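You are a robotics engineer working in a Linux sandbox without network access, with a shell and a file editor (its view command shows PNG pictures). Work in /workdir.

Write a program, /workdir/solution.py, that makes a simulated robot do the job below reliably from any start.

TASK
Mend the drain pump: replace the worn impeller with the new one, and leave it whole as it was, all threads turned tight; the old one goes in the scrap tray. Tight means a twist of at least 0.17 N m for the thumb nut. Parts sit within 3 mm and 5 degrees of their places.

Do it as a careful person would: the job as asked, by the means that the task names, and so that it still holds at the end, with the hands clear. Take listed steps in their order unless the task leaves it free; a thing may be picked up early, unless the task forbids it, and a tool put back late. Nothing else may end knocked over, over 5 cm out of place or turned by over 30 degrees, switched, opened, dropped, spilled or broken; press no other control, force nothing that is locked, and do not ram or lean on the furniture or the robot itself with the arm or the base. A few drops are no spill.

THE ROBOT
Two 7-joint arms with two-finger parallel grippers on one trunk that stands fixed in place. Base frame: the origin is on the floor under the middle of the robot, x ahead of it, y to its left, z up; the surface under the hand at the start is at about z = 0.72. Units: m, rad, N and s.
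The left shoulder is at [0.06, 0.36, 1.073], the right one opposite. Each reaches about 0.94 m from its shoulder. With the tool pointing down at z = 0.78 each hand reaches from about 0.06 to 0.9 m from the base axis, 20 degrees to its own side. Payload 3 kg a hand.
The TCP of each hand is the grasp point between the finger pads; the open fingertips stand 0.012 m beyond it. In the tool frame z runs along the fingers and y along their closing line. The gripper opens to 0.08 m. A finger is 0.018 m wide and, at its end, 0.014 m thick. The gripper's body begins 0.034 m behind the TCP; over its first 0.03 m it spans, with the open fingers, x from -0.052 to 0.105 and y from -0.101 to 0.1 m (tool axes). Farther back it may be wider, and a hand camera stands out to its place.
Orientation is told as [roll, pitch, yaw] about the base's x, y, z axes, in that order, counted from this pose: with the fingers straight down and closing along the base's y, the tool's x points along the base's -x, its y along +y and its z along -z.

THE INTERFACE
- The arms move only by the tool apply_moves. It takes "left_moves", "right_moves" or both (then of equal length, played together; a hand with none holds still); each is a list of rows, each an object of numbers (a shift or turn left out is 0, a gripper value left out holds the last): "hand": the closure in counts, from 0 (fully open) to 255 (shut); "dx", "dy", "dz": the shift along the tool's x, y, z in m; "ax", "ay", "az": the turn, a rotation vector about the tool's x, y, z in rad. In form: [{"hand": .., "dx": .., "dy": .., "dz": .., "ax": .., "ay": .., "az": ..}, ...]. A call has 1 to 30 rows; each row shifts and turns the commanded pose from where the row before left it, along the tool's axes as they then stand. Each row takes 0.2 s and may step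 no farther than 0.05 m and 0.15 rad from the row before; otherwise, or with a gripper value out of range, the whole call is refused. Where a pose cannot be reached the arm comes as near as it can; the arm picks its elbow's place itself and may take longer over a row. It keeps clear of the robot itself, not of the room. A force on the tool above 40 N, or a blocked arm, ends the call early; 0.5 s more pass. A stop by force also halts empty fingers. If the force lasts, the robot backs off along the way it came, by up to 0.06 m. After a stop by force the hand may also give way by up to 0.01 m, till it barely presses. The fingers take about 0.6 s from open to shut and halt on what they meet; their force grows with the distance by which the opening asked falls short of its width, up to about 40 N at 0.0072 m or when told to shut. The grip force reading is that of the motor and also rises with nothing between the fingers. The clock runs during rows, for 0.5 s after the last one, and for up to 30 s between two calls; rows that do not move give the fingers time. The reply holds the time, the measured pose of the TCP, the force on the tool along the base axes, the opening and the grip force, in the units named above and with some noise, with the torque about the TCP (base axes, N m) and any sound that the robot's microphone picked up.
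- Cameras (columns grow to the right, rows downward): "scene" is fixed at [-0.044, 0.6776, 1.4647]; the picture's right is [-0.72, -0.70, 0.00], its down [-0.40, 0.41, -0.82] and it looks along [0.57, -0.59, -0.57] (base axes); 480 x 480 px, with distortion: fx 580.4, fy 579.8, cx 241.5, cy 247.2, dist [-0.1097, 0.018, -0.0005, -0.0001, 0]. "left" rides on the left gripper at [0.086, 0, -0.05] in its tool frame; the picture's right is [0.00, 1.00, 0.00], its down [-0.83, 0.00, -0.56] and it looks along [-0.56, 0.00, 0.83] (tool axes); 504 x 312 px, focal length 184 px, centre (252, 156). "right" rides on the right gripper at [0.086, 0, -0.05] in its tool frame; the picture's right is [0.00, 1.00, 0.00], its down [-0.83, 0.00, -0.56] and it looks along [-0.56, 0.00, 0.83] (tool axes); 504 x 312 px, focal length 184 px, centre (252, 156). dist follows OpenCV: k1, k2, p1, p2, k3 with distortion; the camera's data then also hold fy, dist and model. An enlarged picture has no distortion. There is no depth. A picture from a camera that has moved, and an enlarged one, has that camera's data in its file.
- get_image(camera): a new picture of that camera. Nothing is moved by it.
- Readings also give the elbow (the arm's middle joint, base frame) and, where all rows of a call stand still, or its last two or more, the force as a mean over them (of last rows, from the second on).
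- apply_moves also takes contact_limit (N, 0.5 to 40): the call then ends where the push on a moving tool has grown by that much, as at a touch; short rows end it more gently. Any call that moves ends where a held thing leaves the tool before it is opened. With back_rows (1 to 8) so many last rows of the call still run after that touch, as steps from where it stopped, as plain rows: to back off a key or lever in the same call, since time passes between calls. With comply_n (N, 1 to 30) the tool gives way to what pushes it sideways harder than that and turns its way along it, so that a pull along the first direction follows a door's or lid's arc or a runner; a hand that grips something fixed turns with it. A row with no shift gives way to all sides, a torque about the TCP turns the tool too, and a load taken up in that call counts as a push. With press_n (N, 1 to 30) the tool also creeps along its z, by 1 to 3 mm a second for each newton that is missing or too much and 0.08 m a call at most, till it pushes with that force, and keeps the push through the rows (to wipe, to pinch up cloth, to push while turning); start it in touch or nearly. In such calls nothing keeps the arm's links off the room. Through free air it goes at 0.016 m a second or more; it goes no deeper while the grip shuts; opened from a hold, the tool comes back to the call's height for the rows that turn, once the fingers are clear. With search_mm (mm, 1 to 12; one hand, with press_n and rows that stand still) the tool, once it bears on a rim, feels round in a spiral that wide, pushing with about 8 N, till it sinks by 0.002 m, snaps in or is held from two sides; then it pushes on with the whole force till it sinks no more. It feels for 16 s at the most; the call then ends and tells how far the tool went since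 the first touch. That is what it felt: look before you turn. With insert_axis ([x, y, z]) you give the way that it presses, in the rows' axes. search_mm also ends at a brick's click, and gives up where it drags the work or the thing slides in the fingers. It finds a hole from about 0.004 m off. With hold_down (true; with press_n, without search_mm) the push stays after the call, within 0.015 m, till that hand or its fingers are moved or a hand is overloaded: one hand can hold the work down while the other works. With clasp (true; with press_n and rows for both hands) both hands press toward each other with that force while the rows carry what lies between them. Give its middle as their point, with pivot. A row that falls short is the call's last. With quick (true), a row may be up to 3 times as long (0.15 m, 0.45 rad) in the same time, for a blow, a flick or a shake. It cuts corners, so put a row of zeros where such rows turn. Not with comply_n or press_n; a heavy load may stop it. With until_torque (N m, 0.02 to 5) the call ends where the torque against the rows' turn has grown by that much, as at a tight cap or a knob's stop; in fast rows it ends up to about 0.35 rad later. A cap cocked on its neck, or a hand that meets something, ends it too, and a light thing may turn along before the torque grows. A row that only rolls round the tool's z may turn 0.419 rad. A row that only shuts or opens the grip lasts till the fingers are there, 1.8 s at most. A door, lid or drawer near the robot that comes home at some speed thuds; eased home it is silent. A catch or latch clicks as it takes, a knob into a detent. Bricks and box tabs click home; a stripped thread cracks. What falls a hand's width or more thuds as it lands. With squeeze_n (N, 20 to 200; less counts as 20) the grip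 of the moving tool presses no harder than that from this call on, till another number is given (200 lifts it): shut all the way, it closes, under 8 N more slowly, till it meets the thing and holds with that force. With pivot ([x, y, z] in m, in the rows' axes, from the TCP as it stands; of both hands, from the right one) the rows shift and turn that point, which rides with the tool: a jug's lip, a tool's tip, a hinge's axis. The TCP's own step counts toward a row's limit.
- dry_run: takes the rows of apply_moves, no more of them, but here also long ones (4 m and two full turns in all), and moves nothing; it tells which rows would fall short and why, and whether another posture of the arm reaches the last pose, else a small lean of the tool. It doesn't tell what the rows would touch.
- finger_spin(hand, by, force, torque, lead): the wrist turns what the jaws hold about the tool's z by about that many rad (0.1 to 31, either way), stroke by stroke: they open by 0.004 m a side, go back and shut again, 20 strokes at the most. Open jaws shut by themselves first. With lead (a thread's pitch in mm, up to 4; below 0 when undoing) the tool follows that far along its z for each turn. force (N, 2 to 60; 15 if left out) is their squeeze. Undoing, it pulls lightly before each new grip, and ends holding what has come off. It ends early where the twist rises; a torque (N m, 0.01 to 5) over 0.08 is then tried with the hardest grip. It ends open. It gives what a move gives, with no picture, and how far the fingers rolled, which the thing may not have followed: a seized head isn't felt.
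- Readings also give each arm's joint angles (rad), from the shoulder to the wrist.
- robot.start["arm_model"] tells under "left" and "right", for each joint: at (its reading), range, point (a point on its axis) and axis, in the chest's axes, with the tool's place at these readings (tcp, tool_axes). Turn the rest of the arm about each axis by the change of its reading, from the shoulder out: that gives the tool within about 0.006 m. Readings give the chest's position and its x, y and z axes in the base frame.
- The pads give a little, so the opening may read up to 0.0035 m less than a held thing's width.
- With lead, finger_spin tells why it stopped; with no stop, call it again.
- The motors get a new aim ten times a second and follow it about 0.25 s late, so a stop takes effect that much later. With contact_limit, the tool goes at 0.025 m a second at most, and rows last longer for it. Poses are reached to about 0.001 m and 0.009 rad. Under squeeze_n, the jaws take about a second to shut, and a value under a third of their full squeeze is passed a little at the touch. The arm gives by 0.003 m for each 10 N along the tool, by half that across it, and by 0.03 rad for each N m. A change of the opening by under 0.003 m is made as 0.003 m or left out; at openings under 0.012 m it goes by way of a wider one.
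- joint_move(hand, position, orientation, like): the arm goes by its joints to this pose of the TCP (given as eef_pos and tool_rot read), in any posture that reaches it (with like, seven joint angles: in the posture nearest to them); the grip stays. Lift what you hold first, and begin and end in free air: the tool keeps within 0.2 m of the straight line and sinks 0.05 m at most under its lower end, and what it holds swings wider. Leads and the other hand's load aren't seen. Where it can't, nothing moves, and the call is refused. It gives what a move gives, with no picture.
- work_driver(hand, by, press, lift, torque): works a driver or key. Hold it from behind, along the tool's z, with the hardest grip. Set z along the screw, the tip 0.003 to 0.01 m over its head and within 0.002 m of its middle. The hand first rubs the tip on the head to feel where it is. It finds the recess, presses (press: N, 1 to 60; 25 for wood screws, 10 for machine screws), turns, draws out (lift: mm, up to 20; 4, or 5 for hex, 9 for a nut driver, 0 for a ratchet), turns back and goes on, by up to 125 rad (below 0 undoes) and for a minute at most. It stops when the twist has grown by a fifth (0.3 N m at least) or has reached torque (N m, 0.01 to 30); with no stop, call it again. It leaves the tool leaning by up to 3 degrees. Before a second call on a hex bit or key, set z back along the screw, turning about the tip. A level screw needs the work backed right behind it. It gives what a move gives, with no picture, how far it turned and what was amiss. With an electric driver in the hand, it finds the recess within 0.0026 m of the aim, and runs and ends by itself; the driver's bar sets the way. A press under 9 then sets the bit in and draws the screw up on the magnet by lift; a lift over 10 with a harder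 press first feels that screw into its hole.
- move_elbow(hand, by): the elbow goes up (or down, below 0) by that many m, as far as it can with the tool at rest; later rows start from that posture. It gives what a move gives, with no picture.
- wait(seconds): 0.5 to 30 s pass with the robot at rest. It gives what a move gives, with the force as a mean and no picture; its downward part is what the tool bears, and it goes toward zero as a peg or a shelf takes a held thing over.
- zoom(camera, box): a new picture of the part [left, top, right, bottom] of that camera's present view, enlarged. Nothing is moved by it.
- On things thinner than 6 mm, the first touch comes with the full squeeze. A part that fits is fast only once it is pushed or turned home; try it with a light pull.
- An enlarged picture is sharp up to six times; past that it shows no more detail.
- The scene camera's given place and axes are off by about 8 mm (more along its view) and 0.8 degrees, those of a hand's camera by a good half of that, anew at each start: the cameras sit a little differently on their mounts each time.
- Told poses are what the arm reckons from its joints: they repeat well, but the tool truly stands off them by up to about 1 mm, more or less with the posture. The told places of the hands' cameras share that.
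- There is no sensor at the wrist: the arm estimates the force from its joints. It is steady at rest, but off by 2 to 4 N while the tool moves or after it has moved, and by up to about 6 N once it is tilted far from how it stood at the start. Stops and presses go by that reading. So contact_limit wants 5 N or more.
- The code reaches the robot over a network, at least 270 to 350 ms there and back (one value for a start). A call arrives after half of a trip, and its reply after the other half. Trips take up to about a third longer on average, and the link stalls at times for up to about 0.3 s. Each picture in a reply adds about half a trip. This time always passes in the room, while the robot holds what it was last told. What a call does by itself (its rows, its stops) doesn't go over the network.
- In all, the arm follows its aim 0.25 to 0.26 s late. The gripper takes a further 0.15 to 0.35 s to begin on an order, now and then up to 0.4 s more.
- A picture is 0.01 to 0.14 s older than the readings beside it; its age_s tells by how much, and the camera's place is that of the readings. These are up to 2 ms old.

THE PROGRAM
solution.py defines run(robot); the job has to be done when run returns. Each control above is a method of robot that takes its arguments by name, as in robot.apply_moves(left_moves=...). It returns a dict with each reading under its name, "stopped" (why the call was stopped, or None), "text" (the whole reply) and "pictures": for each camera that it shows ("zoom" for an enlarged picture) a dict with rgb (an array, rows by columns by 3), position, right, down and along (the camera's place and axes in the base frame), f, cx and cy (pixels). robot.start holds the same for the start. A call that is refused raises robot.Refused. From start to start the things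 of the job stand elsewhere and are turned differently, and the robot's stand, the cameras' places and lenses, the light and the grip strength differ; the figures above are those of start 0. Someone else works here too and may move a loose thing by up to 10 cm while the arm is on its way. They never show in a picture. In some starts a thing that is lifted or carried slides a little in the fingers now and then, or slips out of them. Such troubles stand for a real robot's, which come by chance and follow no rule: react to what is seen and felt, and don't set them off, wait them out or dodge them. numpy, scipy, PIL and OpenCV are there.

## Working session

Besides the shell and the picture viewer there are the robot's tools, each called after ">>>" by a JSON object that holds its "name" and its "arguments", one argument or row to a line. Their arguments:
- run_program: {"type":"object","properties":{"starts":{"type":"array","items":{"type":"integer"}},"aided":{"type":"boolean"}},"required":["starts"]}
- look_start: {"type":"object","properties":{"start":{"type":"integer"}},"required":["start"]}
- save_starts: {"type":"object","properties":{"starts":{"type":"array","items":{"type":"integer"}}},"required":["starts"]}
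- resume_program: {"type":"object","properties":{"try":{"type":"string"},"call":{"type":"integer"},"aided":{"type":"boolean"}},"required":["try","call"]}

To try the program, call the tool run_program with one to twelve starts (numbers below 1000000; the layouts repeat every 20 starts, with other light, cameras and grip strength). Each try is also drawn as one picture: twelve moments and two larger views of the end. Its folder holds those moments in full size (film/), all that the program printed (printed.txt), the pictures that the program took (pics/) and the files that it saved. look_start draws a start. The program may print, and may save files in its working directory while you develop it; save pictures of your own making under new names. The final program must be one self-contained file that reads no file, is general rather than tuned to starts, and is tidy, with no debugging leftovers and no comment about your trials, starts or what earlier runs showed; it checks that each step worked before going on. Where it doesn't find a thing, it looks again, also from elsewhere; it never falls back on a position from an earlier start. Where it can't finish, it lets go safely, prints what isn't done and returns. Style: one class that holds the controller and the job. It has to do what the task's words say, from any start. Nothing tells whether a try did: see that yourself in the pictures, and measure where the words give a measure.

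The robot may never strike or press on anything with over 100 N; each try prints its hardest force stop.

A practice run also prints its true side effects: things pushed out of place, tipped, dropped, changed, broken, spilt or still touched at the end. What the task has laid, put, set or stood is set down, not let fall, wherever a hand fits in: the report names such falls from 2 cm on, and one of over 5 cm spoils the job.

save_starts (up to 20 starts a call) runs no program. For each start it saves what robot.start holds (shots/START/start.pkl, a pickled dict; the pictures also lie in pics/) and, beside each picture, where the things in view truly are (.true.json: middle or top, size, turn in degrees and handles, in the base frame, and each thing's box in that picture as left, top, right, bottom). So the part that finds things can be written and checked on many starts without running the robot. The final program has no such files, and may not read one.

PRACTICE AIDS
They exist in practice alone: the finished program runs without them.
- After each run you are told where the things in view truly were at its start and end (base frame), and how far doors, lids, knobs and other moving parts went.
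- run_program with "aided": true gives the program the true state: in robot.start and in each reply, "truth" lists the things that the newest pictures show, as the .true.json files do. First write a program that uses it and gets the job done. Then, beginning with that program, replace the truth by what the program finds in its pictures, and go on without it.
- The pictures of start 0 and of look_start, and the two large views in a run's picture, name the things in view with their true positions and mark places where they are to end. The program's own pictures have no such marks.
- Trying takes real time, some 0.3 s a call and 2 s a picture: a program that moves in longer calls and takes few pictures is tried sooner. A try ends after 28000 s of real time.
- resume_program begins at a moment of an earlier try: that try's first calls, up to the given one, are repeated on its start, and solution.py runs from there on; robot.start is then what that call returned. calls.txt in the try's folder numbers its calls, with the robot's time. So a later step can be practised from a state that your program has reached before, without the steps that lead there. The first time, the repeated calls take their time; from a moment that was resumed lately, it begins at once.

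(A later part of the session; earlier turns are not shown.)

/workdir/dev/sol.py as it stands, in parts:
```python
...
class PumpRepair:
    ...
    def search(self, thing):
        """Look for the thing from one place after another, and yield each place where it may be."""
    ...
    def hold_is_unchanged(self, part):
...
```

>>> {"name": "run_program", "arguments": {
  "starts": [0,1,2,3,4,5,6,8,9,10,11,14],
  "aided": true
}}

```text
start 0: the program ran to its end; ended at 1124 s after 467 calls; force stops 6, the hardest at 86 N; side effects: none; picture: runs/025_start0/film.png
truly, at the start (base frame, m): new impeller middle [0.424, -0.059, 0.735], turned -13.0 degrees; grey pump cover middle [0.405, 0.13, 0.822], turned -90.0 degrees; thumb nut middle [0.45, 0.13, 0.801], turned -90.0 degrees; thumb nut middle [0.36, 0.182, 0.801], turned -90.0 degrees; thumb nut middle [0.36, 0.078, 0.801], turned -90.0 degrees; scrap tray top [0.289, -0.008, 0.724], turned -2.0 degrees; pump leaflet middle [0.597, 0.064, 0.853], turned -88.0 degrees; scrap tray middle [0.289, -0.008, 0.735], turned -2.0 degrees
truly, at the end (base frame, m): new impeller middle [0.39, 0.13, 0.779], turned -28.0 degrees; wear plate middle [0.312, 0.435, 0.731], turned -91.0 degrees; yellow strainer middle [0.458, 0.31, 0.742], turned -90.0 degrees; grey pump cover middle [0.32, -0.206, 0.755], turned -90.0 degrees; red shaft cap middle [0.39, 0.13, 0.802], turned -90.0 degrees; thumb nut middle [0.388, 0.297, 0.729], turned 140.0 degrees; thumb nut middle [0.411, 0.37, 0.729], turned 55.0 degrees; thumb nut middle [0.256, 0.202, 0.729], turned -66.0 degrees; worn impeller middle [0.288, -0.006, 0.739], turned -105.0 degrees; scrap tray top [0.289, -0.008, 0.724], turned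 -2.0 degrees
Trying again: the hand met something on its way down to the worn impeller.
Trying again: the wear plate is not between the fingers.
Trying again: the left hand was stopped on its way.
Trying again: the left hand was stopped on its way.
Trying again: the left hand was stopped on its way.
Trying again: the left hand was stopped on its way.
Trying again: the left hand was stopped on its way.
Trying again: the left hand was stopped on its way.
Stopped: the wear plate could not be handled. Not done: refit wear plate; refit strainer; refit cover; refit thumb nut 1; refit thumb nut 2; refit thumb nut 3; tighten thumb nut 3; tighten thumb nut 2; tighten thumb nut 1.

start 1: the program ran to its end; ended at 1910 s after 658 calls; force stops 0; side effects: none; picture: runs/025_start1/film.png
truly, at the start (base frame, m): new impeller middle [0.419, -0.045, 0.735], turned -81.0 degrees; yellow strainer middle [0.39, 0.08, 0.809], turned -90.0 degrees; grey pump cover middle [0.405, 0.08, 0.822], turned -90.0 degrees; thumb nut middle [0.45, 0.08, 0.801], turned -90.0 degrees; thumb nut middle [0.36, 0.132, 0.801], turned -90.0 degrees; thumb nut middle [0.36, 0.028, 0.801], turned -90.0 degrees; scrap tray top [0.551, -0.145, 0.724], turned -57.0 degrees; pump leaflet middle [0.646, 0.212, 0.853], turned -78.0 degrees; scrap tray middle [0.551, -0.145, 0.735], turned -57.0 degrees
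truly, at the end (base frame, m): yellow strainer middle [0.39, 0.08, 0.809], turned -91.0 degrees; grey pump cover middle [0.406, 0.08, 0.822], turned -90.0 degrees; thumb nut middle [0.45, 0.08, 0.801], turned 179.0 degrees; thumb nut middle [0.36, 0.132, 0.801], turned -83.0 degrees; thumb nut middle [0.36, 0.028, 0.801], turned -89.0 degrees; worn impeller middle [0.548, -0.145, 0.739], turned -74.0 degrees; scrap tray top [0.551, -0.145, 0.724], turned -57.0 degrees; pump leaflet middle [0.646, 0.212, 0.853], turned -78.0 degrees
Trying again: the left hand was stopped on its way.
The pump is mended.

start 2: the program ran to its end; ended at 646 s after 225 calls; force stops 0; side effects: none; picture: runs/025_start2/film.png
truly, at the start (base frame, m): new impeller middle [0.501, 0.249, 0.735], turned 116.0 degrees; yellow strainer middle [0.39, 0.23, 0.809], turned -90.0 degrees; grey pump cover middle [0.405, 0.23, 0.822], turned -90.0 degrees; thumb nut middle [0.45, 0.23, 0.801], turned -90.0 degrees; thumb nut middle [0.36, 0.282, 0.801], turned -90.0 degrees; thumb nut middle [0.36, 0.178, 0.801], turned -90.0 degrees; scrap tray top [0.395, 0.031, 0.724], turned -113.0 degrees; scrap tray middle [0.395, 0.031, 0.735], turned -113.0 degrees; pump leaflet middle [0.74, 0.216, 0.853], turned -98.0 degrees
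truly, at the end (base frame, m): new impeller middle [0.501, 0.249, 0.735], turned 116.0 degrees; wear plate middle [0.39, 0.23, 0.789], turned -90.0 degrees; yellow strainer middle [0.39, 0.23, 0.809], turned -90.0 degrees; grey pump cover middle [0.405, 0.23, 0.822], turned -90.0 degrees; thumb nut middle [0.267, 0.094, 0.729], turned 174.0 degrees; thumb nut middle [0.387, 0.431, 0.729], turned 61.0 degrees; thumb nut middle [0.244, 0.274, 0.729], turned -58.0 degrees; scrap tray top [0.395, 0.031, 0.724], turned -113.0 degrees; scrap tray middle [0.395, 0.031, 0.735], turned -113.0 degrees
Stopped: the right hand cannot reach [0.244 0.274 1.   ]. Not done: take off cover; take off strainer; take off wear plate; take off shaft cap; scrap the worn impeller; fit the new impeller; refit shaft cap; refit wear plate; refit strainer; refit cover; refit thumb nut 1; refit thumb nut 2; refit thumb nut 3; tighten thumb nut 3; tighten thumb nut 2; tighten thumb nut 1.
The hand could not be cleared: the right hand cannot reach [0.244 0.274 1.   ].

start 3: the program ran to its end; ended at 2045 s after 736 calls; force stops 0; side effects: none; picture: runs/025_start3/film.png
truly, at the start (base frame, m): new impeller middle [0.422, -0.173, 0.735], turned 66.0 degrees; yellow strainer middle [0.44, 0.13, 0.809], turned -90.0 degrees; grey pump cover middle [0.455, 0.13, 0.822], turned -90.0 degrees; thumb nut middle [0.5, 0.13, 0.801], turned -90.0 degrees; thumb nut middle [0.41, 0.182, 0.801], turned -90.0 degrees; thumb nut middle [0.41, 0.078, 0.801], turned -90.0 degrees; scrap tray top [0.389, -0.061, 0.724], turned 9.0 degrees; pump leaflet middle [0.73, -0.004, 0.853], turned -100.0 degrees
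truly, at the end (base frame, m): yellow strainer middle [0.439, 0.13, 0.809], turned -89.0 degrees; grey pump cover middle [0.456, 0.13, 0.822], turned -90.0 degrees; thumb nut middle [0.5, 0.13, 0.801], turned -168.0 degrees; thumb nut middle [0.41, 0.182, 0.801], turned -93.0 degrees; thumb nut middle [0.41, 0.078, 0.801], turned -85.0 degrees; worn impeller middle [0.387, -0.063, 0.739], turned -74.0 degrees; scrap tray top [0.389, -0.061, 0.724], turned 9.0 degrees
Stopped: thumb nut 1 is not tight. Not done: tighten thumb nut 1.

start 4: the program ran to its end; ended at 1853 s after 677 calls; force stops 0; side effects: none; picture: runs/025_start4/film.png
truly, at the start (base frame, m): new impeller middle [0.557, 0.119, 0.735], turned -37.0 degrees; yellow strainer middle [0.44, 0.08, 0.809], turned -90.0 degrees; grey pump cover middle [0.455, 0.08, 0.822], turned -90.0 degrees; thumb nut middle [0.5, 0.08, 0.801], turned -90.0 degrees; thumb nut middle [0.41, 0.132, 0.801], turned -90.0 degrees; thumb nut middle [0.41, 0.028, 0.801], turned -90.0 degrees; scrap tray top [0.377, -0.092, 0.724], turned 0.0 degrees; scrap tray middle [0.377, -0.092, 0.735], turned 0.0 degrees; pump leaflet middle [0.742, 0.07, 0.853], turned -96.0 degrees
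truly, at the end (base frame, m): yellow strainer middle [0.44, 0.08, 0.809], turned -90.0 degrees; grey pump cover middle [0.456, 0.081, 0.822], turned -90.0 degrees; thumb nut middle [0.5, 0.08, 0.801], turned -176.0 degrees; thumb nut middle [0.41, 0.132, 0.801], turned -84.0 degrees; thumb nut middle [0.41, 0.028, 0.801], turned -85.0 degrees; worn impeller middle [0.375, -0.091, 0.739], turned -105.0 degrees; scrap tray top [0.377, -0.092, 0.724], turned 0.0 degrees
The pump is mended.

start 5: the program ran to its end; ended at 1348 s after 549 calls; force stops 0; side effects: none; picture: runs/025_start5/film.png
truly, at the start (base frame, m): new impeller middle [0.466, 0.063, 0.735], turned -14.0 degrees; yellow strainer middle [0.39, 0.13, 0.809], turned -90.0 degrees; grey pump cover middle [0.405, 0.13, 0.822], turned -90.0 degrees; thumb nut middle [0.45, 0.13, 0.801], turned -90.0 degrees; thumb nut middle [0.36, 0.182, 0.801], turned -90.0 degrees; thumb nut middle [0.36, 0.078, 0.801], turned -90.0 degrees; scrap tray top [0.448, -0.083, 0.724], turned -72.0 degrees; scrap tray middle [0.448, -0.083, 0.735], turned -72.0 degrees
truly, at the end (base frame, m): new impeller middle [0.508, 0.189, 0.735], turned -169.0 degrees; wear plate middle [0.388, 0.454, 0.731], turned -90.0 degrees; yellow strainer middle [0.304, -0.085, 0.742], turned -90.0 degrees; grey pump cover middle [0.414, 0.31, 0.755], turned -90.0 degrees; red shaft cap middle [0.242, -0.145, 0.727], turned -90.0 degrees; thumb nut middle [0.256, 0.058, 0.729], turned -171.0 degrees; thumb nut middle [0.281, -0.015, 0.729], turned 66.0 degrees; thumb nut middle [0.256, 0.202, 0.729], turned -57.0 degrees; worn impeller middle [0.448, -0.082, 0.739], turned -75.0 degrees; scrap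 tray top [0.448, -0.083, 0.724], turned -72.0 degrees
Stopped: the new impeller could not be handled. Not done: fit the new impeller; refit shaft cap; refit wear plate; refit strainer; refit cover; refit thumb nut 1; refit thumb nut 2; refit thumb nut 3; tighten thumb nut 3; tighten thumb nut 2; tighten thumb nut 1.

start 6: the program ran to its end; ended at 1976 s after 767 calls; force stops 0; side effects: none; picture: runs/025_start6/film.png
truly, at the start (base frame, m): new impeller middle [0.346, 0.157, 0.735], turned 34.0 degrees; grey pump cover middle [0.455, 0.18, 0.822], turned -90.0 degrees; thumb nut middle [0.5, 0.18, 0.801], turned -90.0 degrees; thumb nut middle [0.41, 0.232, 0.801], turned -90.0 degrees; thumb nut middle [0.41, 0.128, 0.801], turned -90.0 degrees; scrap tray top [0.478, -0.057, 0.724], turned 142.0 degrees; scrap tray middle [0.478, -0.057, 0.735], turned 142.0 degrees; pump leaflet middle [0.736, 0.293, 0.853], turned -108.0 degrees
truly, at the end (base frame, m): grey pump cover middle [0.456, 0.18, 0.822], turned -90.0 degrees; thumb nut middle [0.5, 0.18, 0.801], turned 177.0 degrees; thumb nut middle [0.41, 0.232, 0.801], turned -82.0 degrees; thumb nut middle [0.41, 0.128, 0.801], turned -90.0 degrees; worn impeller middle [0.478, -0.058, 0.739], turned -107.0 degrees; scrap tray top [0.478, -0.057, 0.724], turned 142.0 degrees
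Trying again: the strainer slipped out of the fingers.
Trying again: the cover slipped out of the fingers.
Trying again: the thumb nut 3 slipped out of the fingers.
The pump is mended.

start 8: the program ran to its end; ended at 2019 s after 747 calls; force stops 0; side effects: none; picture: runs/025_start8/film.png
truly, at the start (base frame, m): new impeller middle [0.325, -0.006, 0.735], turned -73.0 degrees; yellow strainer middle [0.39, 0.18, 0.809], turned -90.0 degrees; grey pump cover middle [0.405, 0.18, 0.822], turned -90.0 degrees; thumb nut middle [0.45, 0.18, 0.801], turned -90.0 degrees; thumb nut middle [0.36, 0.232, 0.801], turned -90.0 degrees; thumb nut middle [0.36, 0.128, 0.801], turned -90.0 degrees; scrap tray top [0.422, -0.13, 0.724], turned -167.0 degrees; pump leaflet middle [0.655, 0.194, 0.853], turned -91.0 degrees; scrap tray middle [0.422, -0.13, 0.735], turned -167.0 degrees
truly, at the end (base frame, m): grey pump cover middle [0.406, 0.18, 0.822], turned -90.0 degrees; thumb nut middle [0.45, 0.18, 0.801], turned -176.0 degrees; thumb nut middle [0.36, 0.128, 0.801], turned -68.0 degrees; worn impeller middle [0.42, -0.13, 0.739], turned -106.0 degrees; scrap tray top [0.422, -0.13, 0.724], turned -167.0 degrees
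Trying again: the hand met something on its way down to the worn impeller.
The pump is mended.

start 9: the program ran to its end; ended at 1864 s after 649 calls; force stops 0; side effects: none; picture: runs/025_start9/film.png
truly, at the start (base frame, m): new impeller middle [0.352, -0.087, 0.735], turned -52.0 degrees; yellow strainer middle [0.44, 0.03, 0.809], turned -90.0 degrees; grey pump cover middle [0.455, 0.03, 0.822], turned -90.0 degrees; thumb nut middle [0.5, 0.03, 0.801], turned -90.0 degrees; thumb nut middle [0.41, 0.082, 0.801], turned -90.0 degrees; thumb nut middle [0.41, -0.022, 0.801], turned -90.0 degrees; scrap tray top [0.525, -0.17, 0.724], turned 45.0 degrees; scrap tray middle [0.525, -0.17, 0.735], turned 45.0 degrees; pump leaflet middle [0.785, 0.142, 0.853], turned -101.0 degrees
truly, at the end (base frame, m): yellow strainer middle [0.44, 0.03, 0.809], turned -90.0 degrees; grey pump cover middle [0.456, 0.03, 0.822], turned -90.0 degrees; thumb nut middle [0.5, 0.03, 0.801], turned -180.0 degrees; thumb nut middle [0.41, 0.082, 0.801], turned -80.0 degrees; thumb nut middle [0.41, -0.022, 0.801], turned -93.0 degrees; worn impeller middle [0.523, -0.17, 0.739], turned -74.0 degrees; scrap tray top [0.525, -0.17, 0.724], turned 45.0 degrees
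The pump is mended.

start 10: the program ran to its end; ended at 2044 s after 719 calls; force stops 0; side effects: none; picture: runs/025_start10/film.png
truly, at the start (base frame, m): new impeller middle [0.301, 0.065, 0.735], turned 147.0 degrees; yellow strainer middle [0.39, 0.13, 0.809], turned -90.0 degrees; grey pump cover middle [0.405, 0.13, 0.822], turned -90.0 degrees; thumb nut middle [0.45, 0.13, 0.801], turned -90.0 degrees; thumb nut middle [0.36, 0.182, 0.801], turned -90.0 degrees; thumb nut middle [0.36, 0.078, 0.801], turned -90.0 degrees; scrap tray top [0.394, -0.13, 0.724], turned -44.0 degrees; pump leaflet middle [0.69, 0.224, 0.853], turned -84.0 degrees; scrap tray middle [0.394, -0.13, 0.735], turned -44.0 degrees
truly, at the end (base frame, m): yellow strainer middle [0.39, 0.131, 0.809], turned -90.0 degrees; grey pump cover middle [0.406, 0.13, 0.822], turned -90.0 degrees; thumb nut middle [0.45, 0.13, 0.801], turned -166.0 degrees; thumb nut middle [0.36, 0.182, 0.801], turned -72.0 degrees; thumb nut middle [0.36, 0.078, 0.801], turned -86.0 degrees; worn impeller middle [0.393, -0.128, 0.739], turned -106.0 degrees; scrap tray top [0.394, -0.13, 0.724], turned -44.0 degrees
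Stopped: thumb nut 1 is not tight. Not done: tighten thumb nut 1.

start 11: the program ran to its end; ended at 1996 s after 693 calls; force stops 0; side effects: none; picture: runs/025_start11/film.png
truly, at the start (base frame, m): new impeller middle [0.499, 0.382, 0.735], turned 57.0 degrees; yellow strainer middle [0.44, 0.23, 0.809], turned -90.0 degrees; grey pump cover middle [0.455, 0.23, 0.822], turned -90.0 degrees; thumb nut middle [0.5, 0.23, 0.801], turned -90.0 degrees; thumb nut middle [0.41, 0.282, 0.801], turned -90.0 degrees; thumb nut middle [0.41, 0.178, 0.801], turned -90.0 degrees; scrap tray top [0.351, 0.057, 0.724], turned 127.0 degrees; scrap tray middle [0.351, 0.057, 0.735], turned 127.0 degrees; pump leaflet middle [0.659, 0.339, 0.853], turned -90.0 degrees
truly, at the end (base frame, m): yellow strainer middle [0.44, 0.231, 0.809], turned -90.0 degrees; grey pump cover middle [0.456, 0.231, 0.822], turned -90.0 degrees; thumb nut middle [0.5, 0.23, 0.801], turned 82.0 degrees; thumb nut middle [0.41, 0.282, 0.801], turned -158.0 degrees; thumb nut middle [0.41, 0.178, 0.801], turned -118.0 degrees; worn impeller middle [0.353, 0.058, 0.739], turned -106.0 degrees; scrap tray top [0.351, 0.057, 0.724], turned 127.0 degrees
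The pump is mended.

start 14: the program ran to its end; ended at 2054 s after 751 calls; force stops 0; side effects: none; picture: runs/025_start14/film.png
truly, at the start (base frame, m): new impeller middle [0.409, -0.035, 0.735], turned 154.0 degrees; yellow strainer middle [0.44, 0.08, 0.809], turned -90.0 degrees; grey pump cover middle [0.455, 0.08, 0.822], turned -90.0 degrees; thumb nut middle [0.5, 0.08, 0.801], turned -90.0 degrees; thumb nut middle [0.41, 0.132, 0.801], turned -90.0 degrees; thumb nut middle [0.41, 0.028, 0.801], turned -90.0 degrees; scrap tray top [0.458, -0.217, 0.724], turned 39.0 degrees; pump leaflet middle [0.71, 0.198, 0.853], turned -82.0 degrees; scrap tray middle [0.458, -0.217, 0.735], turned 39.0 degrees
truly, at the end (base frame, m): grey pump cover middle [0.456, 0.08, 0.822], turned -90.0 degrees; thumb nut middle [0.5, 0.08, 0.801], turned -175.0 degrees; thumb nut middle [0.41, 0.132, 0.801], turned -84.0 degrees; thumb nut middle [0.41, 0.028, 0.801], turned -88.0 degrees; worn impeller middle [0.456, -0.218, 0.739], turned -106.0 degrees; scrap tray top [0.458, -0.217, 0.724], turned 39.0 degrees; scrap tray middle [0.458, -0.217, 0.735], turned 39.0 degrees
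The pump is mended.
```

```bash
cd /workdir; f(){ cut -c1-215 runs/025_start$1/log.txt | grep -v "parking_place\|set_down\|look_at_hold\|fit note_hold"; }; echo "### 0"; f 0 | awk '/== scrap/{p=1} /== fit the new/{p=0} /== refit wear/{p=1} p' | head -60
```

```text
### 0
== scrap the worn impeller t 812.6 #292
    travel left [[0.3897, 0.1299, 0.7643], 0.0, 0.9353, 0.032] -> None tcp [390.1, 129.6, 936.7] yaw -0.1 F [0.0, 1.8, -0.2] w 0.0322 g 0.0 
      fit measure pic 43 #294 [389.7, 130.2, 764.2] d [0.07, 0.33, -0.06] yaw 0.0 lean 0.0 q 0.92 [([0.39, 0.13, 0.779], -90.0, 0)]
      fit measure pic 43 #294 [389.8, 130.2, 764.2] d [0.05, -0.0, -0.07] yaw 27.6 lean 0.0 q 0.84 [([0.39, 0.13, 0.779], -90.0, 0)]
      fit measure pic 44 #302 [389.9, 130.3, 763.8] d [0.16, 0.05, -0.52] yaw 28.1 lean 0.0 q 0.74 [([0.39, 0.13, 0.779], -90.0, 0)]
      ! #303 apply_moves stopped in row 10 (left hand): the force on the tool changed by as much as was asked; the commanded pose now lies on the row's lin [0.39, 0.1294, 0.7961] [1.1, 3.8, 1.6] 0.0322
    feel_down left [0.7948, 10, 0.003] -> True tcp [390.0, 129.4, 796.1] yaw 12.6 F [1.0, 3.6, 2.0] w 0.0322 g 0.1 
    travel left [[0.3899, 0.1303, 0.7638], 0.0, 0.9348, 0.032] -> None tcp [390.2, 130.3, 934.0] yaw 0.1 F [-0.2, 1.4, -1.6] w 0.0322 g 0.0 
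      fit measure pic 45 #307 [389.9, 130.2, 763.7] d [-0.01, -0.07, -0.03] yaw 0.0 lean 0.0 q 0.93 [([0.39, 0.13, 0.779], -90.0, 0)]
      fit measure pic 45 #307 [390.0, 130.2, 763.7] d [0.04, 0.0, -0.04] yaw 28.3 lean 0.0 q 0.89 [([0.39, 0.13, 0.779], -90.0, 0)]
      fit measure pic 46 #315 [390.0, 130.1, 763.7] d [0.04, -0.09, -0.1] yaw 28.1 lean 0.0 q 0.68 [([0.39, 0.13, 0.779], -90.0, 0)]
    feel_down left [0.7947, 10, 0.003] -> False tcp [390.1, 130.1, 795.3] yaw 13.1 F [1.3, 1.8, 3.2] w 0.0319 g 0.0 
    note_hold left ['worn impeller', 0.0003] -> None tcp [390.1, 130.1, 795.3] yaw 13.1 F [1.2, 2.6, 1.7] w 0.0145 g 40.4 off [-0.08, 0.01, 31.56]
    pull_up left [0.051] -> True tcp [390.7, 130.4, 847.2] yaw 13.1 F [1.5, 3.1, -1.7] w 0.0145 g 40.0 
    travel left [[0.288, -0.006, 0.72], 0.0, 0.88] -> None tcp [288.5, -6.8, 879.4] yaw 0.4 F [0.4, 3.1, -1.9] w 0.0145 g 40.2 
    sightings left ['scrap tray', '..'] -> [array([ 0.288, -0.01 ,  0.72 ]), array([ 0.292, -0.198,  0.72 ]), array([ 0.36 , -0.018,  0.72 ])] tcp [288.5, -6.8, 879.4] yaw 0.4 F [0.4, 3.1, -1.9] w 0.0145 g 40.2 
    feel_down left [0.7696, 8, 0.005] -> False tcp [288.3, -6.1, 769.5] yaw 0.4 F [1.0, 1.0, 0.2] w 0.0145 g 40.2 
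      ! #329 apply_moves stopped in row 17 (left hand): the force on the tool changed by as much as was asked; the commanded pose now lies on the row's lin [0.2883, -0.0062, 0.7557] [0.7, 2.0, 0.1] 0.0145
    feel_down left [0.7476, 6] -> True tcp [288.3, -6.2, 755.7] yaw 0.4 F [1.1, 2.0, -0.2] w 0.0145 g 39.9 
== refit wear plate t 991.5 #391
    travel left [[0.3887, 0.4541, 0.72], 0.0, 0.9, 0.048] -> None tcp [387.7, 453.7, 900.4] yaw 0.2 F [1.1, 1.5, -1.1] w 0.0481 g 0.1 
      fit measure pic 59 #394 [388.5, 454.2, 719.9] d [-0.23, 0.1, -0.13] yaw -0.2 lean 0.0 q 0.90 [([0.388, 0.454, 0.731], -90.0, 0)]
      fit measure pic 60 #397 [388.3, 454.3, 720.3] d [-0.16, 0.07, 0.27] yaw -0.2 lean 0.0 q 0.89 [([0.388, 0.454, 0.731], -90.0, 0)]
    feel_down left [0.744, 10, 0.003] -> False tcp [388.2, 454.4, 744.0] yaw 0.2 F [0.5, 2.6, 1.1] w 0.0481 g 0.1 
    travel left [[0.3883, 0.4543, 0.72], 0.0, 0.9, 0.048] -> None tcp [388.6, 454.7, 900.0] yaw 0.2 F [0.8, 0.2, 0.0] w 0.0484 g 0.0 
      fit measure pic 61 #409 [374.6, 465.4, 720.0] d [0.32, 0.12, 0.0] yaw -0.2 lean 0.0 q 0.03 
    travel left [[0.4383, 0.4543], 0.7, 1.0] -> None tcp [438.6, 454.2, 999.7] yaw 40.0 F [-0.4, 2.3, -1.9] w 0.0484 g 0.1 
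    travel left [[0.4383, 0.4543], -0.7, 1.0] -> None tcp [438.1, 454.4, 1000.2] yaw -40.3 F [1.8, 1.8, -0.9] w 0.0484 g 0.0 
    sightings left ['wear plate', '..'] -> [array([0.312, 0.438, 0.72 ]), array([0.52 , 0.242, 0.72 ]), array([0.384, 0.182, 0.72 ])] tcp [438.1, 454.4, 1000.2] yaw -40.3 F [1.8, 1.8, -0.9] w 0.0484 g 0.0 
    travel left [[0.52, 0.242, 0.72], 0.0, 0.9, 0.048] -> None tcp [520.5, 242.1, 899.2] yaw -0.0 F [0.2, 3.4, 0.9] w 0.0484 g 0.0 
      fit measure pic 64 #417 [506.0, 245.9, 720.0] d [0.03, -0.07, 0.02] yaw -0.2 lean 0.0 q 0.16 
    travel left [[0.384, 0.182, 0.72], 0.0, 0.9, 0.048] -> None tcp [384.4, 182.4, 901.0] yaw 0.0 F [1.5, 4.1, -1.5] w 0.0484 g 0.0 
      fit measure pic 65 #419 [375.2, 178.1, 720.0] d [0.17, 0.14, 0.02] yaw -0.2 lean 0.0 q 0.29 
    travel left [[0.3883, 0.5743], -0.3, 1.0] -> None tcp [387.0, 574.2, 999.4] yaw -17.2 F [1.0, 0.4, -1.2] w 0.0484 g 0.0 
    travel left [[0.3883, 0.5743], -1.7, 1.0] -> None tcp [388.4, 573.8, 1000.0] yaw -97.2 F [0.4, 2.5, -1.0] w 0.0484 g 0.0 
    sightings left ['wear plate', '..'] -> [array([0.312, 0.434, 0.72 ]), array([0.384, 0.182, 0.72 ]), array([0.52 , 0.242, 0.72 ])] tcp [388.4, 573.8, 1000.0] yaw -97.2 F [0.4, 2.5, -1.0] w 0.0484 g 0.0 
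    travel left [[0.384, 0.182, 0.72], 0.0, 0.9, 0.048] -> None tcp [385.0, 181.5, 900.8] yaw -0.1 F [0.1, 3.6, -0.7] w 0.0484 g 0.1 
      fit measure pic 68 #427 [375.2, 178.4, 720.0] d [0.24, -0.63, 0.01] yaw -0.2 lean 0.0 q 0.30 
    travel left [[0.52, 0.242, 0.72], 0.0, 0.9, 0.048] -> None tcp [520.1, 242.5, 900.5] yaw 0.3 F [1.7, 0.9, -0.4] w 0.0484 g 0.1 
      fit measure pic 69 #429 [506.1, 245.9, 720.0] d [0.06, -0.12, 0.01] yaw -0.2 lean 0.0 q 0.18 
    travel left [[0.4189, 0.3319], 1.5364, 1.0] -> None tcp [418.4, 331.9, 999.8] yaw 88.1 F [1.0, 1.7, -0.5] w 0.0484 g 0.0 
    travel left [[0.4189, 0.3319], 0.3, 1.0] -> None tcp [418.8, 331.9, 999.7] yaw 17.1 F [1.4, 2.9, 0.1] w 0.0484 g 0.0 
    sightings left ['wear plate', '..'] -> [array([0.312, 0.438, 0.72 ]), array([0.52 , 0.242, 0.72 ]), array([0.388, 0.182, 0.72 ])] tcp [418.8, 331.9, 999.7] yaw 17.1 F [1.4, 2.9, 0.1] w 0.0484 g 0.0 
    travel left [[0.52, 0.242, 0.72], 0.0, 0.9, 0.048] -> None tcp [520.7, 240.9, 900.8] yaw 0.0 F [1.1, 2.7, 1.1] w 0.0484 g 0.0 
      fit measure pic 72 #437 [506.2, 245.8, 720.0] d [0.2, -0.24, 0.0] yaw -0.2 lean 0.0 q 0.16 
    travel left [[0.388, 0.182, 0.72], 0.0, 0.9, 0.048] -> None tcp [388.5, 182.5, 899.7] yaw 0.1 F [-0.2, 1.7, 0.2] w 0.0484 g 0.0 
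      fit measure pic 73 #439 [378.9, 180.0, 720.0] d [-0.13, 0.01, -0.02] yaw -0.2 lean 0.0 q 0.17 
    travel left [[0.5383, 0.4543], 0.7, 1.0] -> None tcp [538.1, 454.3, 999.9] yaw 39.9 F [1.5, 1.3, 0.6] w 0.0484 g 0.0 
    travel left [[0.5383, 0.4543], -0.7, 1.0] -> None tcp [538.5, 454.0, 1000.1] yaw -40.0 F [-0.5, 2.0, 0.8] w 0.0484 g 0.1 
    sightings left ['wear plate', '..'] -> [array([0.52 , 0.242, 0.72 ]), array([0.388, 0.182, 0.72 ]), array([0.652, 0.25 , 0.72 ])] tcp [538.5, 454.0, 1000.1] yaw -40.0 F [-0.5, 2.0, 0.8] w 0.0484 g 0.1 
    travel left [[0.52, 0.242, 0.72], 0.0, 0.9, 0.048] -> None tcp [520.1, 242.1, 899.8] yaw 0.0 F [-0.2, 2.9, -0.6] w 0.0484 g 0.0 
      fit measure pic 76 #445 [505.9, 245.8, 720.0] d [-0.06, -0.19, 0.02] yaw -0.2 lean 0.0 q 0.17 
    travel left [[0.388, 0.182, 0.72], 0.0, 0.9, 0.048] -> None tcp [388.5, 182.2, 900.4] yaw 0.1 F [1.6, 2.6, -0.1] w 0.0484 g 0.0 
      fit measure pic 77 #447 [374.2, 178.2, 719.9] d [0.2, 0.2, -0.05] yaw -0.2 lean 0.0 q 0.27 
      ! #450 apply_moves stopped in row 2 (left hand): the force on the tool passed its limit at 40 N (the readings are from after the stop); the commanded [0.6526, 0.2492, 0.9973] [-0.2, 3.7, -0.7] 0.0484
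    travel raised LookupError('the left hand was stopped on its way') #450
      ! #452 apply_moves stopped in row 2 (left hand): the force on the tool passed its limit at 40 N (the readings are from after the stop); the commanded [0.6527, 0.2498, 0.9973] [-1.3, 1.8, 1.1] 0.0484
    travel raised LookupError('the left hand was stopped on its way') #452
      ! #454 apply_moves stopped in row 3 (left hand): the force on the tool passed its limit at 51 N (the readings are from after the stop); the commanded [0.6563, 0.2493, 0.9947] [-0.3, 2.8, 0.2] 0.0484
    travel raised LookupError('the left hand was stopped on its way') #454
```

```bash
cd /workdir; for s in 1 3 4 6 8 9 10 11 14; do echo "### $s"; awk '/== tighten/{p=1} p' runs/025_start$s/log.txt | grep "==\|finger_spin\|truth\|stands_proud l\|stands_proud r" | python -c "
import sys,re
o=''
for l in sys.stdin:
    if '==' in l: o+='\n '+l.split()[4]+':'
    elif 'finger_spin' in l: o+=' '+re.search(r'rolled: (\S+)',l).group(1)[:4]+('*' if 'rose' in l else '')
    elif 'truth' in l:
        m=re.search(r'\], (\S+), ',l); o+='>'+(m.group(1)[:-2] if m else '?')
    else: o+=' proud '+re.search(r'-> (\S+)',l).group(1)
print(o[1:])"; done
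```

```text
### 1
 3: 0.80>-66 0.43*>-84 0.03*>-89 proud 0.0003
 2: 0.41*>-83 0.01*>-83 proud -0.0001
 1: 0.17*>179 0.17*>179 proud 0.0001
### 3
 3: 0.54*>-82 0.01*>-85 proud 0.0002
 2: 0.59*>-91 0.17*>-93 proud -0.0002
 1: 0.48*>-166 0.80>-166 0.80>-166 0.80>-166 0.80>-167 0.80>-167 0.80>-167 0.80>-167 0.80>-168 0.80>-168 proud 0.0003
### 4
 3: 0.26*>-81 0.01*>-85 proud -0.0005
 2: 0.80>-66 0.33*>-84 0.01*>-84 proud -0.0005
 1: 0.01*>-176 0.01*>-176 proud -0.0002
### 6
 3: 0.50*>-85 0.01*>-90 proud -0.0001
 2: 0.43*>-83 0.01*>-83 proud -0.0001
 1: 0.17*>177 0.03*>177 proud 0.0001
### 8
 3: 0.48*>-66 0.26*>-68 proud -0.0001
 2: 0.17*>-76 0.80>-88 0.03*>-88 0.03*>-88 proud -0.0002
 1: 0.80>-175 0.80>-176 0.80>-176 0.01*>-176 0.01*>-176 proud -0.0005
### 9
 3: 0.41*>-79 0.01*>-93 proud -0.0001
 2: 0.80>-79 0.47*>-80 0.01*>-80 proud 0.0002
 1: 0.17*>-180 0.17*>-180 proud -0.0006
### 10
 3: 0.41*>-78 0.03*>-86 proud -0.0007
 2: 0.80>-72 0.80>-72 0.34*>-72 0.34*>-72 proud 0.0003
 1: 0.80>-165 0.80>-165 0.80>-165 0.80>-165 0.80>-165 0.80>-166 0.34*>-166 0.80>-166 0.01*>-166 0.80>-166 proud -0.0001
### 11
 3: 0.41*>-111 0.01*>-119 proud -0.0008
 2: 0.59*>-151 0.27*>-158 proud -0.0002
 1: 0.80>82 0.80>82 0.27*>82 0.27*>82 proud -0.0004
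### 14
 3: 0.80>-65 0.80>-83 0.80>-86 0.03*>-87 0.01*>-88 proud -0.0001
 2: 0.80>-84 0.01*>-84 0.80>-84 0.01*>-84 0.01*>-84 proud -0.0001
 1: 0.03*>-175 0.01*>-175 proud -0.0
```

```bash
cd /workdir; f(){ cut -c1-200 runs/025_start$1/log.txt | grep -v "parking_place\|set_down\|fit note_hold\|  travel left\|  travel right\|apply_moves stopped in row.*changed by"; }; echo "### 5"; f 5 | awk '/== fit the new/{p=1} p' | head -48; echo "### 1";  f 1 | grep -B3 -A6 "raised\|passed its" | head -24; grep -h "stopped in\|blocked" runs/025_start1/log.txt | grep -v "changed by" | cut -c1-250
```

```text
### 5
== fit the new impeller t 882.5 #315
      fit measure pic 47 #317 [465.8, 63.2, 720.1] d [-0.23, 0.16, 0.12] yaw -0.0 lean 0.0 q 0.90 [([0.466, 0.063, 0.735], -14.0, 0)]
      fit measure pic 47 #317 [465.7, 63.2, 720.2] d [-0.03, 0.02, 0.06] yaw -13.9 lean 0.0 q 0.93 [([0.466, 0.063, 0.735], -14.0, 0)]
      fit measure pic 48 #324 [465.7, 63.1, 720.1] d [-0.09, -0.11, 0.05] yaw -14.0 lean 0.0 q 0.87 [([0.466, 0.063, 0.735], -14.0, 0)]
    feel_down left [0.754, 10, 0.003] -> False tcp [465.8, 62.5, 753.7] yaw -208.8 F [-1.2, -0.4, 1.3] w 0.0318 g 0.0 
      fit look_at_hold pic 49 #327 [465.9, 62.3, 720.3] d [0.31, -0.13, 0.25] yaw -13.6 lean 0.5 q 0.90 [([0.466, 0.063, 0.735], -14.0, 0)]
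    note_hold left ['new impeller', 0.0003] -> None tcp [465.8, 62.5, 753.7] yaw -208.8 F [-1.2, -0.5, 1.2] w 0.015 g 32.5 off [-0.27, 0.25, 33.68]
      fit look_at_hold pic 50 #334 [390.5, 130.3, 806.8] d [-0.36, -0.11, 0.22] yaw -149.0 lean 0.6 q 0.85 [([0.391, 0.13, 0.822], -149.0, 0)]
    hold_is_unchanged left ['new impeller'] -> True tcp [390.6, 130.2, 840.3] yaw 16.0 F [-0.2, 0.0, -0.8] w 0.015 g 31.7 
    feel_down left [0.7823, 28, 0.0008] -> True tcp [392.1, 130.6, 829.4] yaw 16.2 F [2.9, 0.8, -1.8] w 0.015 g 31.9 
    pull_up left [0.0116] -> True tcp [390.8, 130.0, 841.0] yaw 16.2 F [-0.2, -0.5, -0.2] w 0.015 g 32.3 
      fit look_at_hold pic 51 #338 [390.7, 129.9, 807.9] d [-0.16, -0.34, 0.61] yaw -151.1 lean 0.5 q 0.80 [([0.391, 0.13, 0.823], -152.0, 1)]
    hold_is_unchanged left ['new impeller'] -> False tcp [390.8, 130.0, 841.0] yaw 16.2 F [-0.2, -0.5, -0.2] w 0.015 g 32.3 
    feel_down left [0.7677, 8, 0.005] -> False tcp [508.5, 189.8, 767.8] yaw 0.0 F [0.2, 0.7, 0.3] w 0.015 g 32.2 
    feel_down left [0.7457, 6] -> True tcp [508.7, 189.8, 753.7] yaw 0.0 F [-0.4, 0.1, 1.1] w 0.015 g 32.2 
      fit measure pic 52 #347 [509.0, 190.1, 720.2] d [0.08, -0.04, 0.18] yaw -0.0 lean 0.0 q 0.94 [([0.509, 0.19, 0.735], -169.0, 0)]
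      fit measure pic 52 #347 [509.0, 190.1, 720.3] d [0.01, -0.02, 0.11] yaw -168.8 lean 0.0 q 0.94 [([0.509, 0.19, 0.735], -169.0, 0)]
      fit measure pic 53 #355 [509.0, 190.0, 720.2] d [-0.01, -0.04, 0.17] yaw -168.7 lean 0.0 q 0.92 [([0.509, 0.19, 0.735], -169.0, 0)]
    feel_down left [0.754, 10, 0.003] -> False tcp [509.7, 190.1, 754.1] yaw -4.0 F [1.0, -0.7, -0.6] w 0.032 g 0.1 
      fit look_at_hold pic 54 #364 [508.7, 190.3, 720.5] d [-0.16, 0.02, 0.32] yaw -168.2 lean 0.4 q 0.91 [([0.509, 0.19, 0.735], -169.0, 0)]
    note_hold left ['new impeller', 0.0003] -> None tcp [509.7, 190.1, 754.1] yaw -4.0 F [0.9, -0.7, -0.6] w 0.015 g 32.4 off [0.72, 0.02, 33.9]
      fit look_at_hold pic 55 #373 [389.9, 130.5, 806.9] d [-0.31, -0.01, 0.31] yaw -149.1 lean 0.8 q 0.84 [([0.39, 0.13, 0.822], -150.0, 0)]
    hold_is_unchanged left ['new impeller'] -> True tcp [390.8, 130.7, 840.5] yaw 15.3 F [0.7, 0.7, -1.0] w 0.015 g 31.9 
    feel_down left [0.7825, 28, 0.0008] -> True tcp [391.8, 130.8, 820.3] yaw 15.3 F [0.4, -0.8, -8.8] w 0.015 g 32.0 
    pull_up left [0.0209] -> True tcp [390.5, 130.4, 843.5] yaw 15.3 F [0.0, -0.6, -0.4] w 0.015 g 32.1 
      fit look_at_hold pic 56 #377 [389.6, 130.0, 810.2] d [-0.4, -0.17, 0.64] yaw -150.7 lean 0.8 q 0.80 [([0.39, 0.13, 0.825], -152.0, 1)]
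    hold_is_unchanged left ['new impeller'] -> False tcp [390.5, 130.4, 843.5] yaw 15.3 F [0.0, -0.6, -0.4] w 0.015 g 32.1 
    feel_down left [0.7679, 8, 0.005] -> False tcp [508.1, 189.7, 768.4] yaw 0.0 F [-0.5, -1.2, 1.6] w 0.015 g 31.5 
    feel_down left [0.7459, 6] -> True tcp [508.9, 189.8, 753.8] yaw 0.0 F [0.4, -1.8, 0.3] w 0.015 g 32.1 
      fit measure pic 57 #386 [508.1, 189.5, 720.2] d [-0.0, -0.06, 0.21] yaw -0.0 lean 0.0 q 0.93 [([0.508, 0.189, 0.735], -167.0, 0)]
      fit measure pic 57 #386 [508.1, 189.5, 720.4] d [-0.02, -0.01, 0.15] yaw -167.2 lean 0.0 q 0.95 [([0.508, 0.189, 0.735], -167.0, 0)]
      fit measure pic 58 #393 [508.2, 189.6, 719.9] d [0.11, 0.04, -0.08] yaw -167.1 lean 0.0 q 0.93 [([0.508, 0.189, 0.735], -167.0, 0)]
    feel_down left [0.754, 10, 0.003] -> False tcp [508.3, 189.7, 754.3] yaw -2.2 F [1.2, 0.1, 0.0] w 0.032 g 0.1 
      fit look_at_hold pic 59 #396 [507.8, 189.9, 720.4] d [-0.28, 0.09, 0.39] yaw -166.8 lean 0.4 q 0.89 [([0.508, 0.189, 0.735], -167.0, 0)]
    note_hold left ['new impeller', 0.0003] -> None tcp [508.3, 189.7, 754.4] yaw -2.2 F [1.3, 0.2, 0.0] w 0.015 g 31.8 off [0.41, 0.24, 34.41]
      fit look_at_hold pic 60 #405 [390.0, 129.7, 807.7] d [-0.29, -0.01, 0.39] yaw -151.1 lean 0.2 q 0.78 [([0.39, 0.13, 0.822], -152.0, 0)]
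    hold_is_unchanged left ['new impeller'] -> False tcp [390.8, 129.8, 841.7] yaw 16.0 F [-0.5, -1.9, -1.1] w 0.015 g 31.8 
    feel_down left [0.7684, 8, 0.005] -> False tcp [508.5, 189.6, 768.2] yaw 0.1 F [-1.2, -0.2, -1.0] w 0.015 g 32.1 
    feel_down left [0.7464, 6] -> True tcp [508.7, 190.0, 754.7] yaw 0.1 F [-0.4, 0.0, 0.1] w 0.015 g 32.6 
      fit measure pic 61 #414 [507.8, 190.4, 720.2] d [0.47, 0.02, 0.18] yaw -0.0 lean 0.0 q 0.95 [([0.508, 0.19, 0.735], -168.0, 0)]
      fit measure pic 61 #414 [507.7, 190.4, 720.3] d [-0.01, -0.0, 0.12] yaw -168.1 lean 0.0 q 0.94 [([0.508, 0.19, 0.735], -168.0, 0)]
      fit measure pic 62 #422 [507.8, 190.5, 720.2] d [0.04, 0.04, 0.16] yaw -168.1 lean 0.0 q 0.94 [([0.508, 0.19, 0.735], -168.0, 0)]
    feel_down left [0.754, 10, 0.003] -> False tcp [508.2, 190.3, 753.6] yaw -3.1 F [-1.2, -1.4, -0.2] w 0.032 g 0.0 
      fit look_at_hold pic 63 #431 [507.6, 190.5, 720.4] d [-0.09, -0.01, 0.21] yaw -167.8 lean 0.4 q 0.93 [([0.508, 0.19, 0.735], -168.0, 0)]
    note_hold left ['new impeller', 0.0003] -> None tcp [508.2, 190.4, 753.7] yaw -3.1 F [-1.1, -1.5, -0.2] w 0.015 g 32.1 off [0.68, 0.06, 33.52]
      fit look_at_hold pic 64 #436 [390.3, 130.5, 807.2] d [-0.15, -0.01, 0.2] yaw -149.1 lean 0.3 q 0.82 [([0.391, 0.13, 0.822], -150.0, 0)]
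    hold_is_unchanged left ['new impeller'] -> True tcp [391.2, 130.6, 840.5] yaw 15.7 F [-1.6, 0.4, -1.0] w 0.015 g 32.0 
    feel_down left [0.7821, 28, 0.0008] -> True tcp [392.0, 130.4, 826.4] yaw 15.8 F [1.1, 2.5, -3.9] w 0.015 g 32.0 
### 1
      ! #557 apply_moves stopped in row 10 (left hand): the arm was blocked; the commanded pose is now the measured one [0.3993, 0.3581, 1.0427] [0.1, 0.6, 1.5] 0.0377
```

```bash
cd /workdir; grep -B2 -A5 "left the tool" runs/025_start6/log.txt | cut -c1-220; grep -h "heard" runs/025_*/log.txt | sed 's/.*heard: \([a-z, ]*\).*/\1/' | sort | uniq -c; for s in 0 1 2 3 4 5 6 8 9 10 11 14; do echo $s $(grep -c "hold_is_unchanged.*False" runs/025_start$s/log.txt) $(grep "stands_proud [lr]" runs/025_start$s/log.txt | sed "s/.*\['\([a-z]*\).*-> \([^ ]*\).*/\1:\2/"); done
```

```text
    pull_up left [0.026] -> True tcp [440.3, 180.2, 860.1] yaw -0.1 F [0.3, 1.5, -0.8] w 0.0148 g 18.3 
    parking_place left ['strainer', {'left'}] -> (array([0.496, 0.298, 0.72 ]), np.float64(-1.5707963267948966)) tcp [440.3, 180.2, 860.1] yaw -0.1 F [0.3, 1.5, -0.8] w 0.0148 g 18.3 
      ! #259 apply_moves heard: thud | stopped in row 14 (left hand): the held thing left the tool; the commanded pose is now the measured one [0.4868, 0.2792, 0.8674] [-0.4, 1.8, -0.3] 0.0049
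        truth [([0.482, 0.269, 0.742], -148.0, 0)]
        truth [([0.482, 0.269, 0.742], -148.0, 0)]
    travel raised LookupError('the strainer slipped out of the fingers') #262
    travel left [[0.4868, 0.2792, 0.72], -1.7453, 0.9065, 0.034] -> None tcp [486.9, 279.5, 907.0] yaw -100.1 F [0.7, 2.5, 0.1] w 0.034 g 0.1 
      fit measure pic 37 #265 [481.4, 269.0, 720.1] d [0.59, -0.2, 0.09] yaw -0.4 lean 0.0 q 0.88 [([0.482, 0.269, 0.742], -148.0, 0)]
--
      fit look_at_hold pic 72 #488 [484.2, 430.1, 720.7] d [-0.19, -0.04, 0.24] yaw -0.4 lean 0.1 q 0.74 [([0.499, 0.43, 0.755], -90.0, 0)]
    note_hold left ['cover', 0.0003] -> None tcp [484.4, 430.0, 761.9] yaw 0.0 F [0.0, 2.1, -1.2] w 0.05 g 37.7 off [0.05, -0.07, 41.47]
      ! #489 apply_moves stopped in row 6 (left hand): the held thing left the tool; the commanded pose is now the measured one [0.4841, 0.4303, 0.8274] [-0.2, 1.5, -0.3] 0.0231
        truth [([0.519, 0.448, 0.755], -92.0, 0)]
        truth [([0.519, 0.448, 0.755], -92.0, 0)]
    travel raised LookupError('the cover slipped out of the fingers') #492
    travel left [[0.4841, 0.4303, 0.72], 0.0, 0.9015, 0.072] -> None tcp [484.6, 430.7, 901.9] yaw -0.1 F [-0.5, 1.2, 0.1] w 0.0719 g 0.1 
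      fit measure pic 73 #495 [498.6, 444.6, 720.0] d [0.49, 0.27, -0.01] yaw -0.0 lean 0.0 q 0.24 [([0.519, 0.448, 0.755], -92.0, 0)]
--
      fit look_at_hold pic 91 #646 [304.6, 262.2, 720.0] d [-0.44, -0.02, 0.52] yaw -95.8 lean 1.2 q 0.94 [([0.305, 0.262, 0.729], -71.0, 0)]
    note_hold right ['thumb nut 3', 0.0003] -> None tcp [304.4, 262.3, 738.6] yaw 0.0 F [1.2, -0.9, 2.8] w 0.0238 g 28.1 off [-0.61, -0.16, 19.09]
      ! #647 apply_moves stopped in row 4 (right hand): the held thing left the tool; the commanded pose is now the measured one [0.3047, 0.2622, 0.7811] [0.3, -1.0, 1.2] 0.0161
        truth [([0.5, 0.18, 0.801], 177.0, 0), ([0.41, 0.232, 0.801], -55.0, 0), ([0.305, 0.261, 0.729], -74.0, 0)]
        truth [([0.5, 0.18, 0.801], 177.0, 0), ([0.41, 0.232, 0.801], -55.0, 0), ([0.305, 0.261, 0.729], -74.0, 0)]
    travel raised LookupError('the thumb nut 3 slipped out of the fingers') #650
    screw_on raised LookupError('the thumb nut 3 slipped out of the fingers') #650
    travel right [[0.3047, 0.2622, 0.72], 0.0, 0.9, 0.038] -> None tcp [304.4, 262.1, 900.1] yaw 0.0 F [0.8, 0.1, -0.9] w 0.038 g 0.0 
     11 pop 
     10 snap 
      1 thud 
0 0 new:0.0 shaft:-0.0
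1 0 new:-0.0001 shaft:-0.0002 wear:-0.0003 strainer:0.0003 cover:0.0006 thumb:0.0003 thumb:-0.0001 thumb:0.0001
2 0
3 0 new:-0.0004 shaft:-0.0001 wear:0.0002 strainer:-0.0007 cover:0.0002 thumb:0.0002 thumb:-0.0002 thumb:0.0003
4 0 new:-0.0001 shaft:-0.0001 wear:0.0 strainer:0.0001 cover:0.0003 thumb:-0.0005 thumb:-0.0005 thumb:-0.0002
5 7
6 0 new:0.0002 shaft:0.0001 wear:0.0 strainer:-0.0006 cover:-0.0001 thumb:-0.0001 thumb:-0.0001 thumb:0.0001
8 0 new:-0.0007 shaft:-0.0003 wear:0.0001 strainer:-0.0005 cover:-0.0 thumb:-0.0001 thumb:-0.0002 thumb:-0.0005
9 0 new:-0.0002 shaft:-0.0001 wear:0.0001 strainer:0.0004 cover:-0.0001 thumb:-0.0001 thumb:0.0002 thumb:-0.0006
10 0 new:-0.0002 shaft:0.0 wear:0.0003 strainer:0.0004 cover:0.0 thumb:-0.0007 thumb:0.0003 thumb:-0.0001
11 0 new:-0.0001 shaft:-0.0005 wear:-0.0002 strainer:-0.0002 cover:0.0001 thumb:-0.0008 thumb:-0.0002 thumb:-0.0004
14 0 new:-0.0002 shaft:-0.0003 wear:-0.0005 strainer:0.0002 cover:0.0003 thumb:-0.0001 thumb:-0.0001 thumb:-0.0
```

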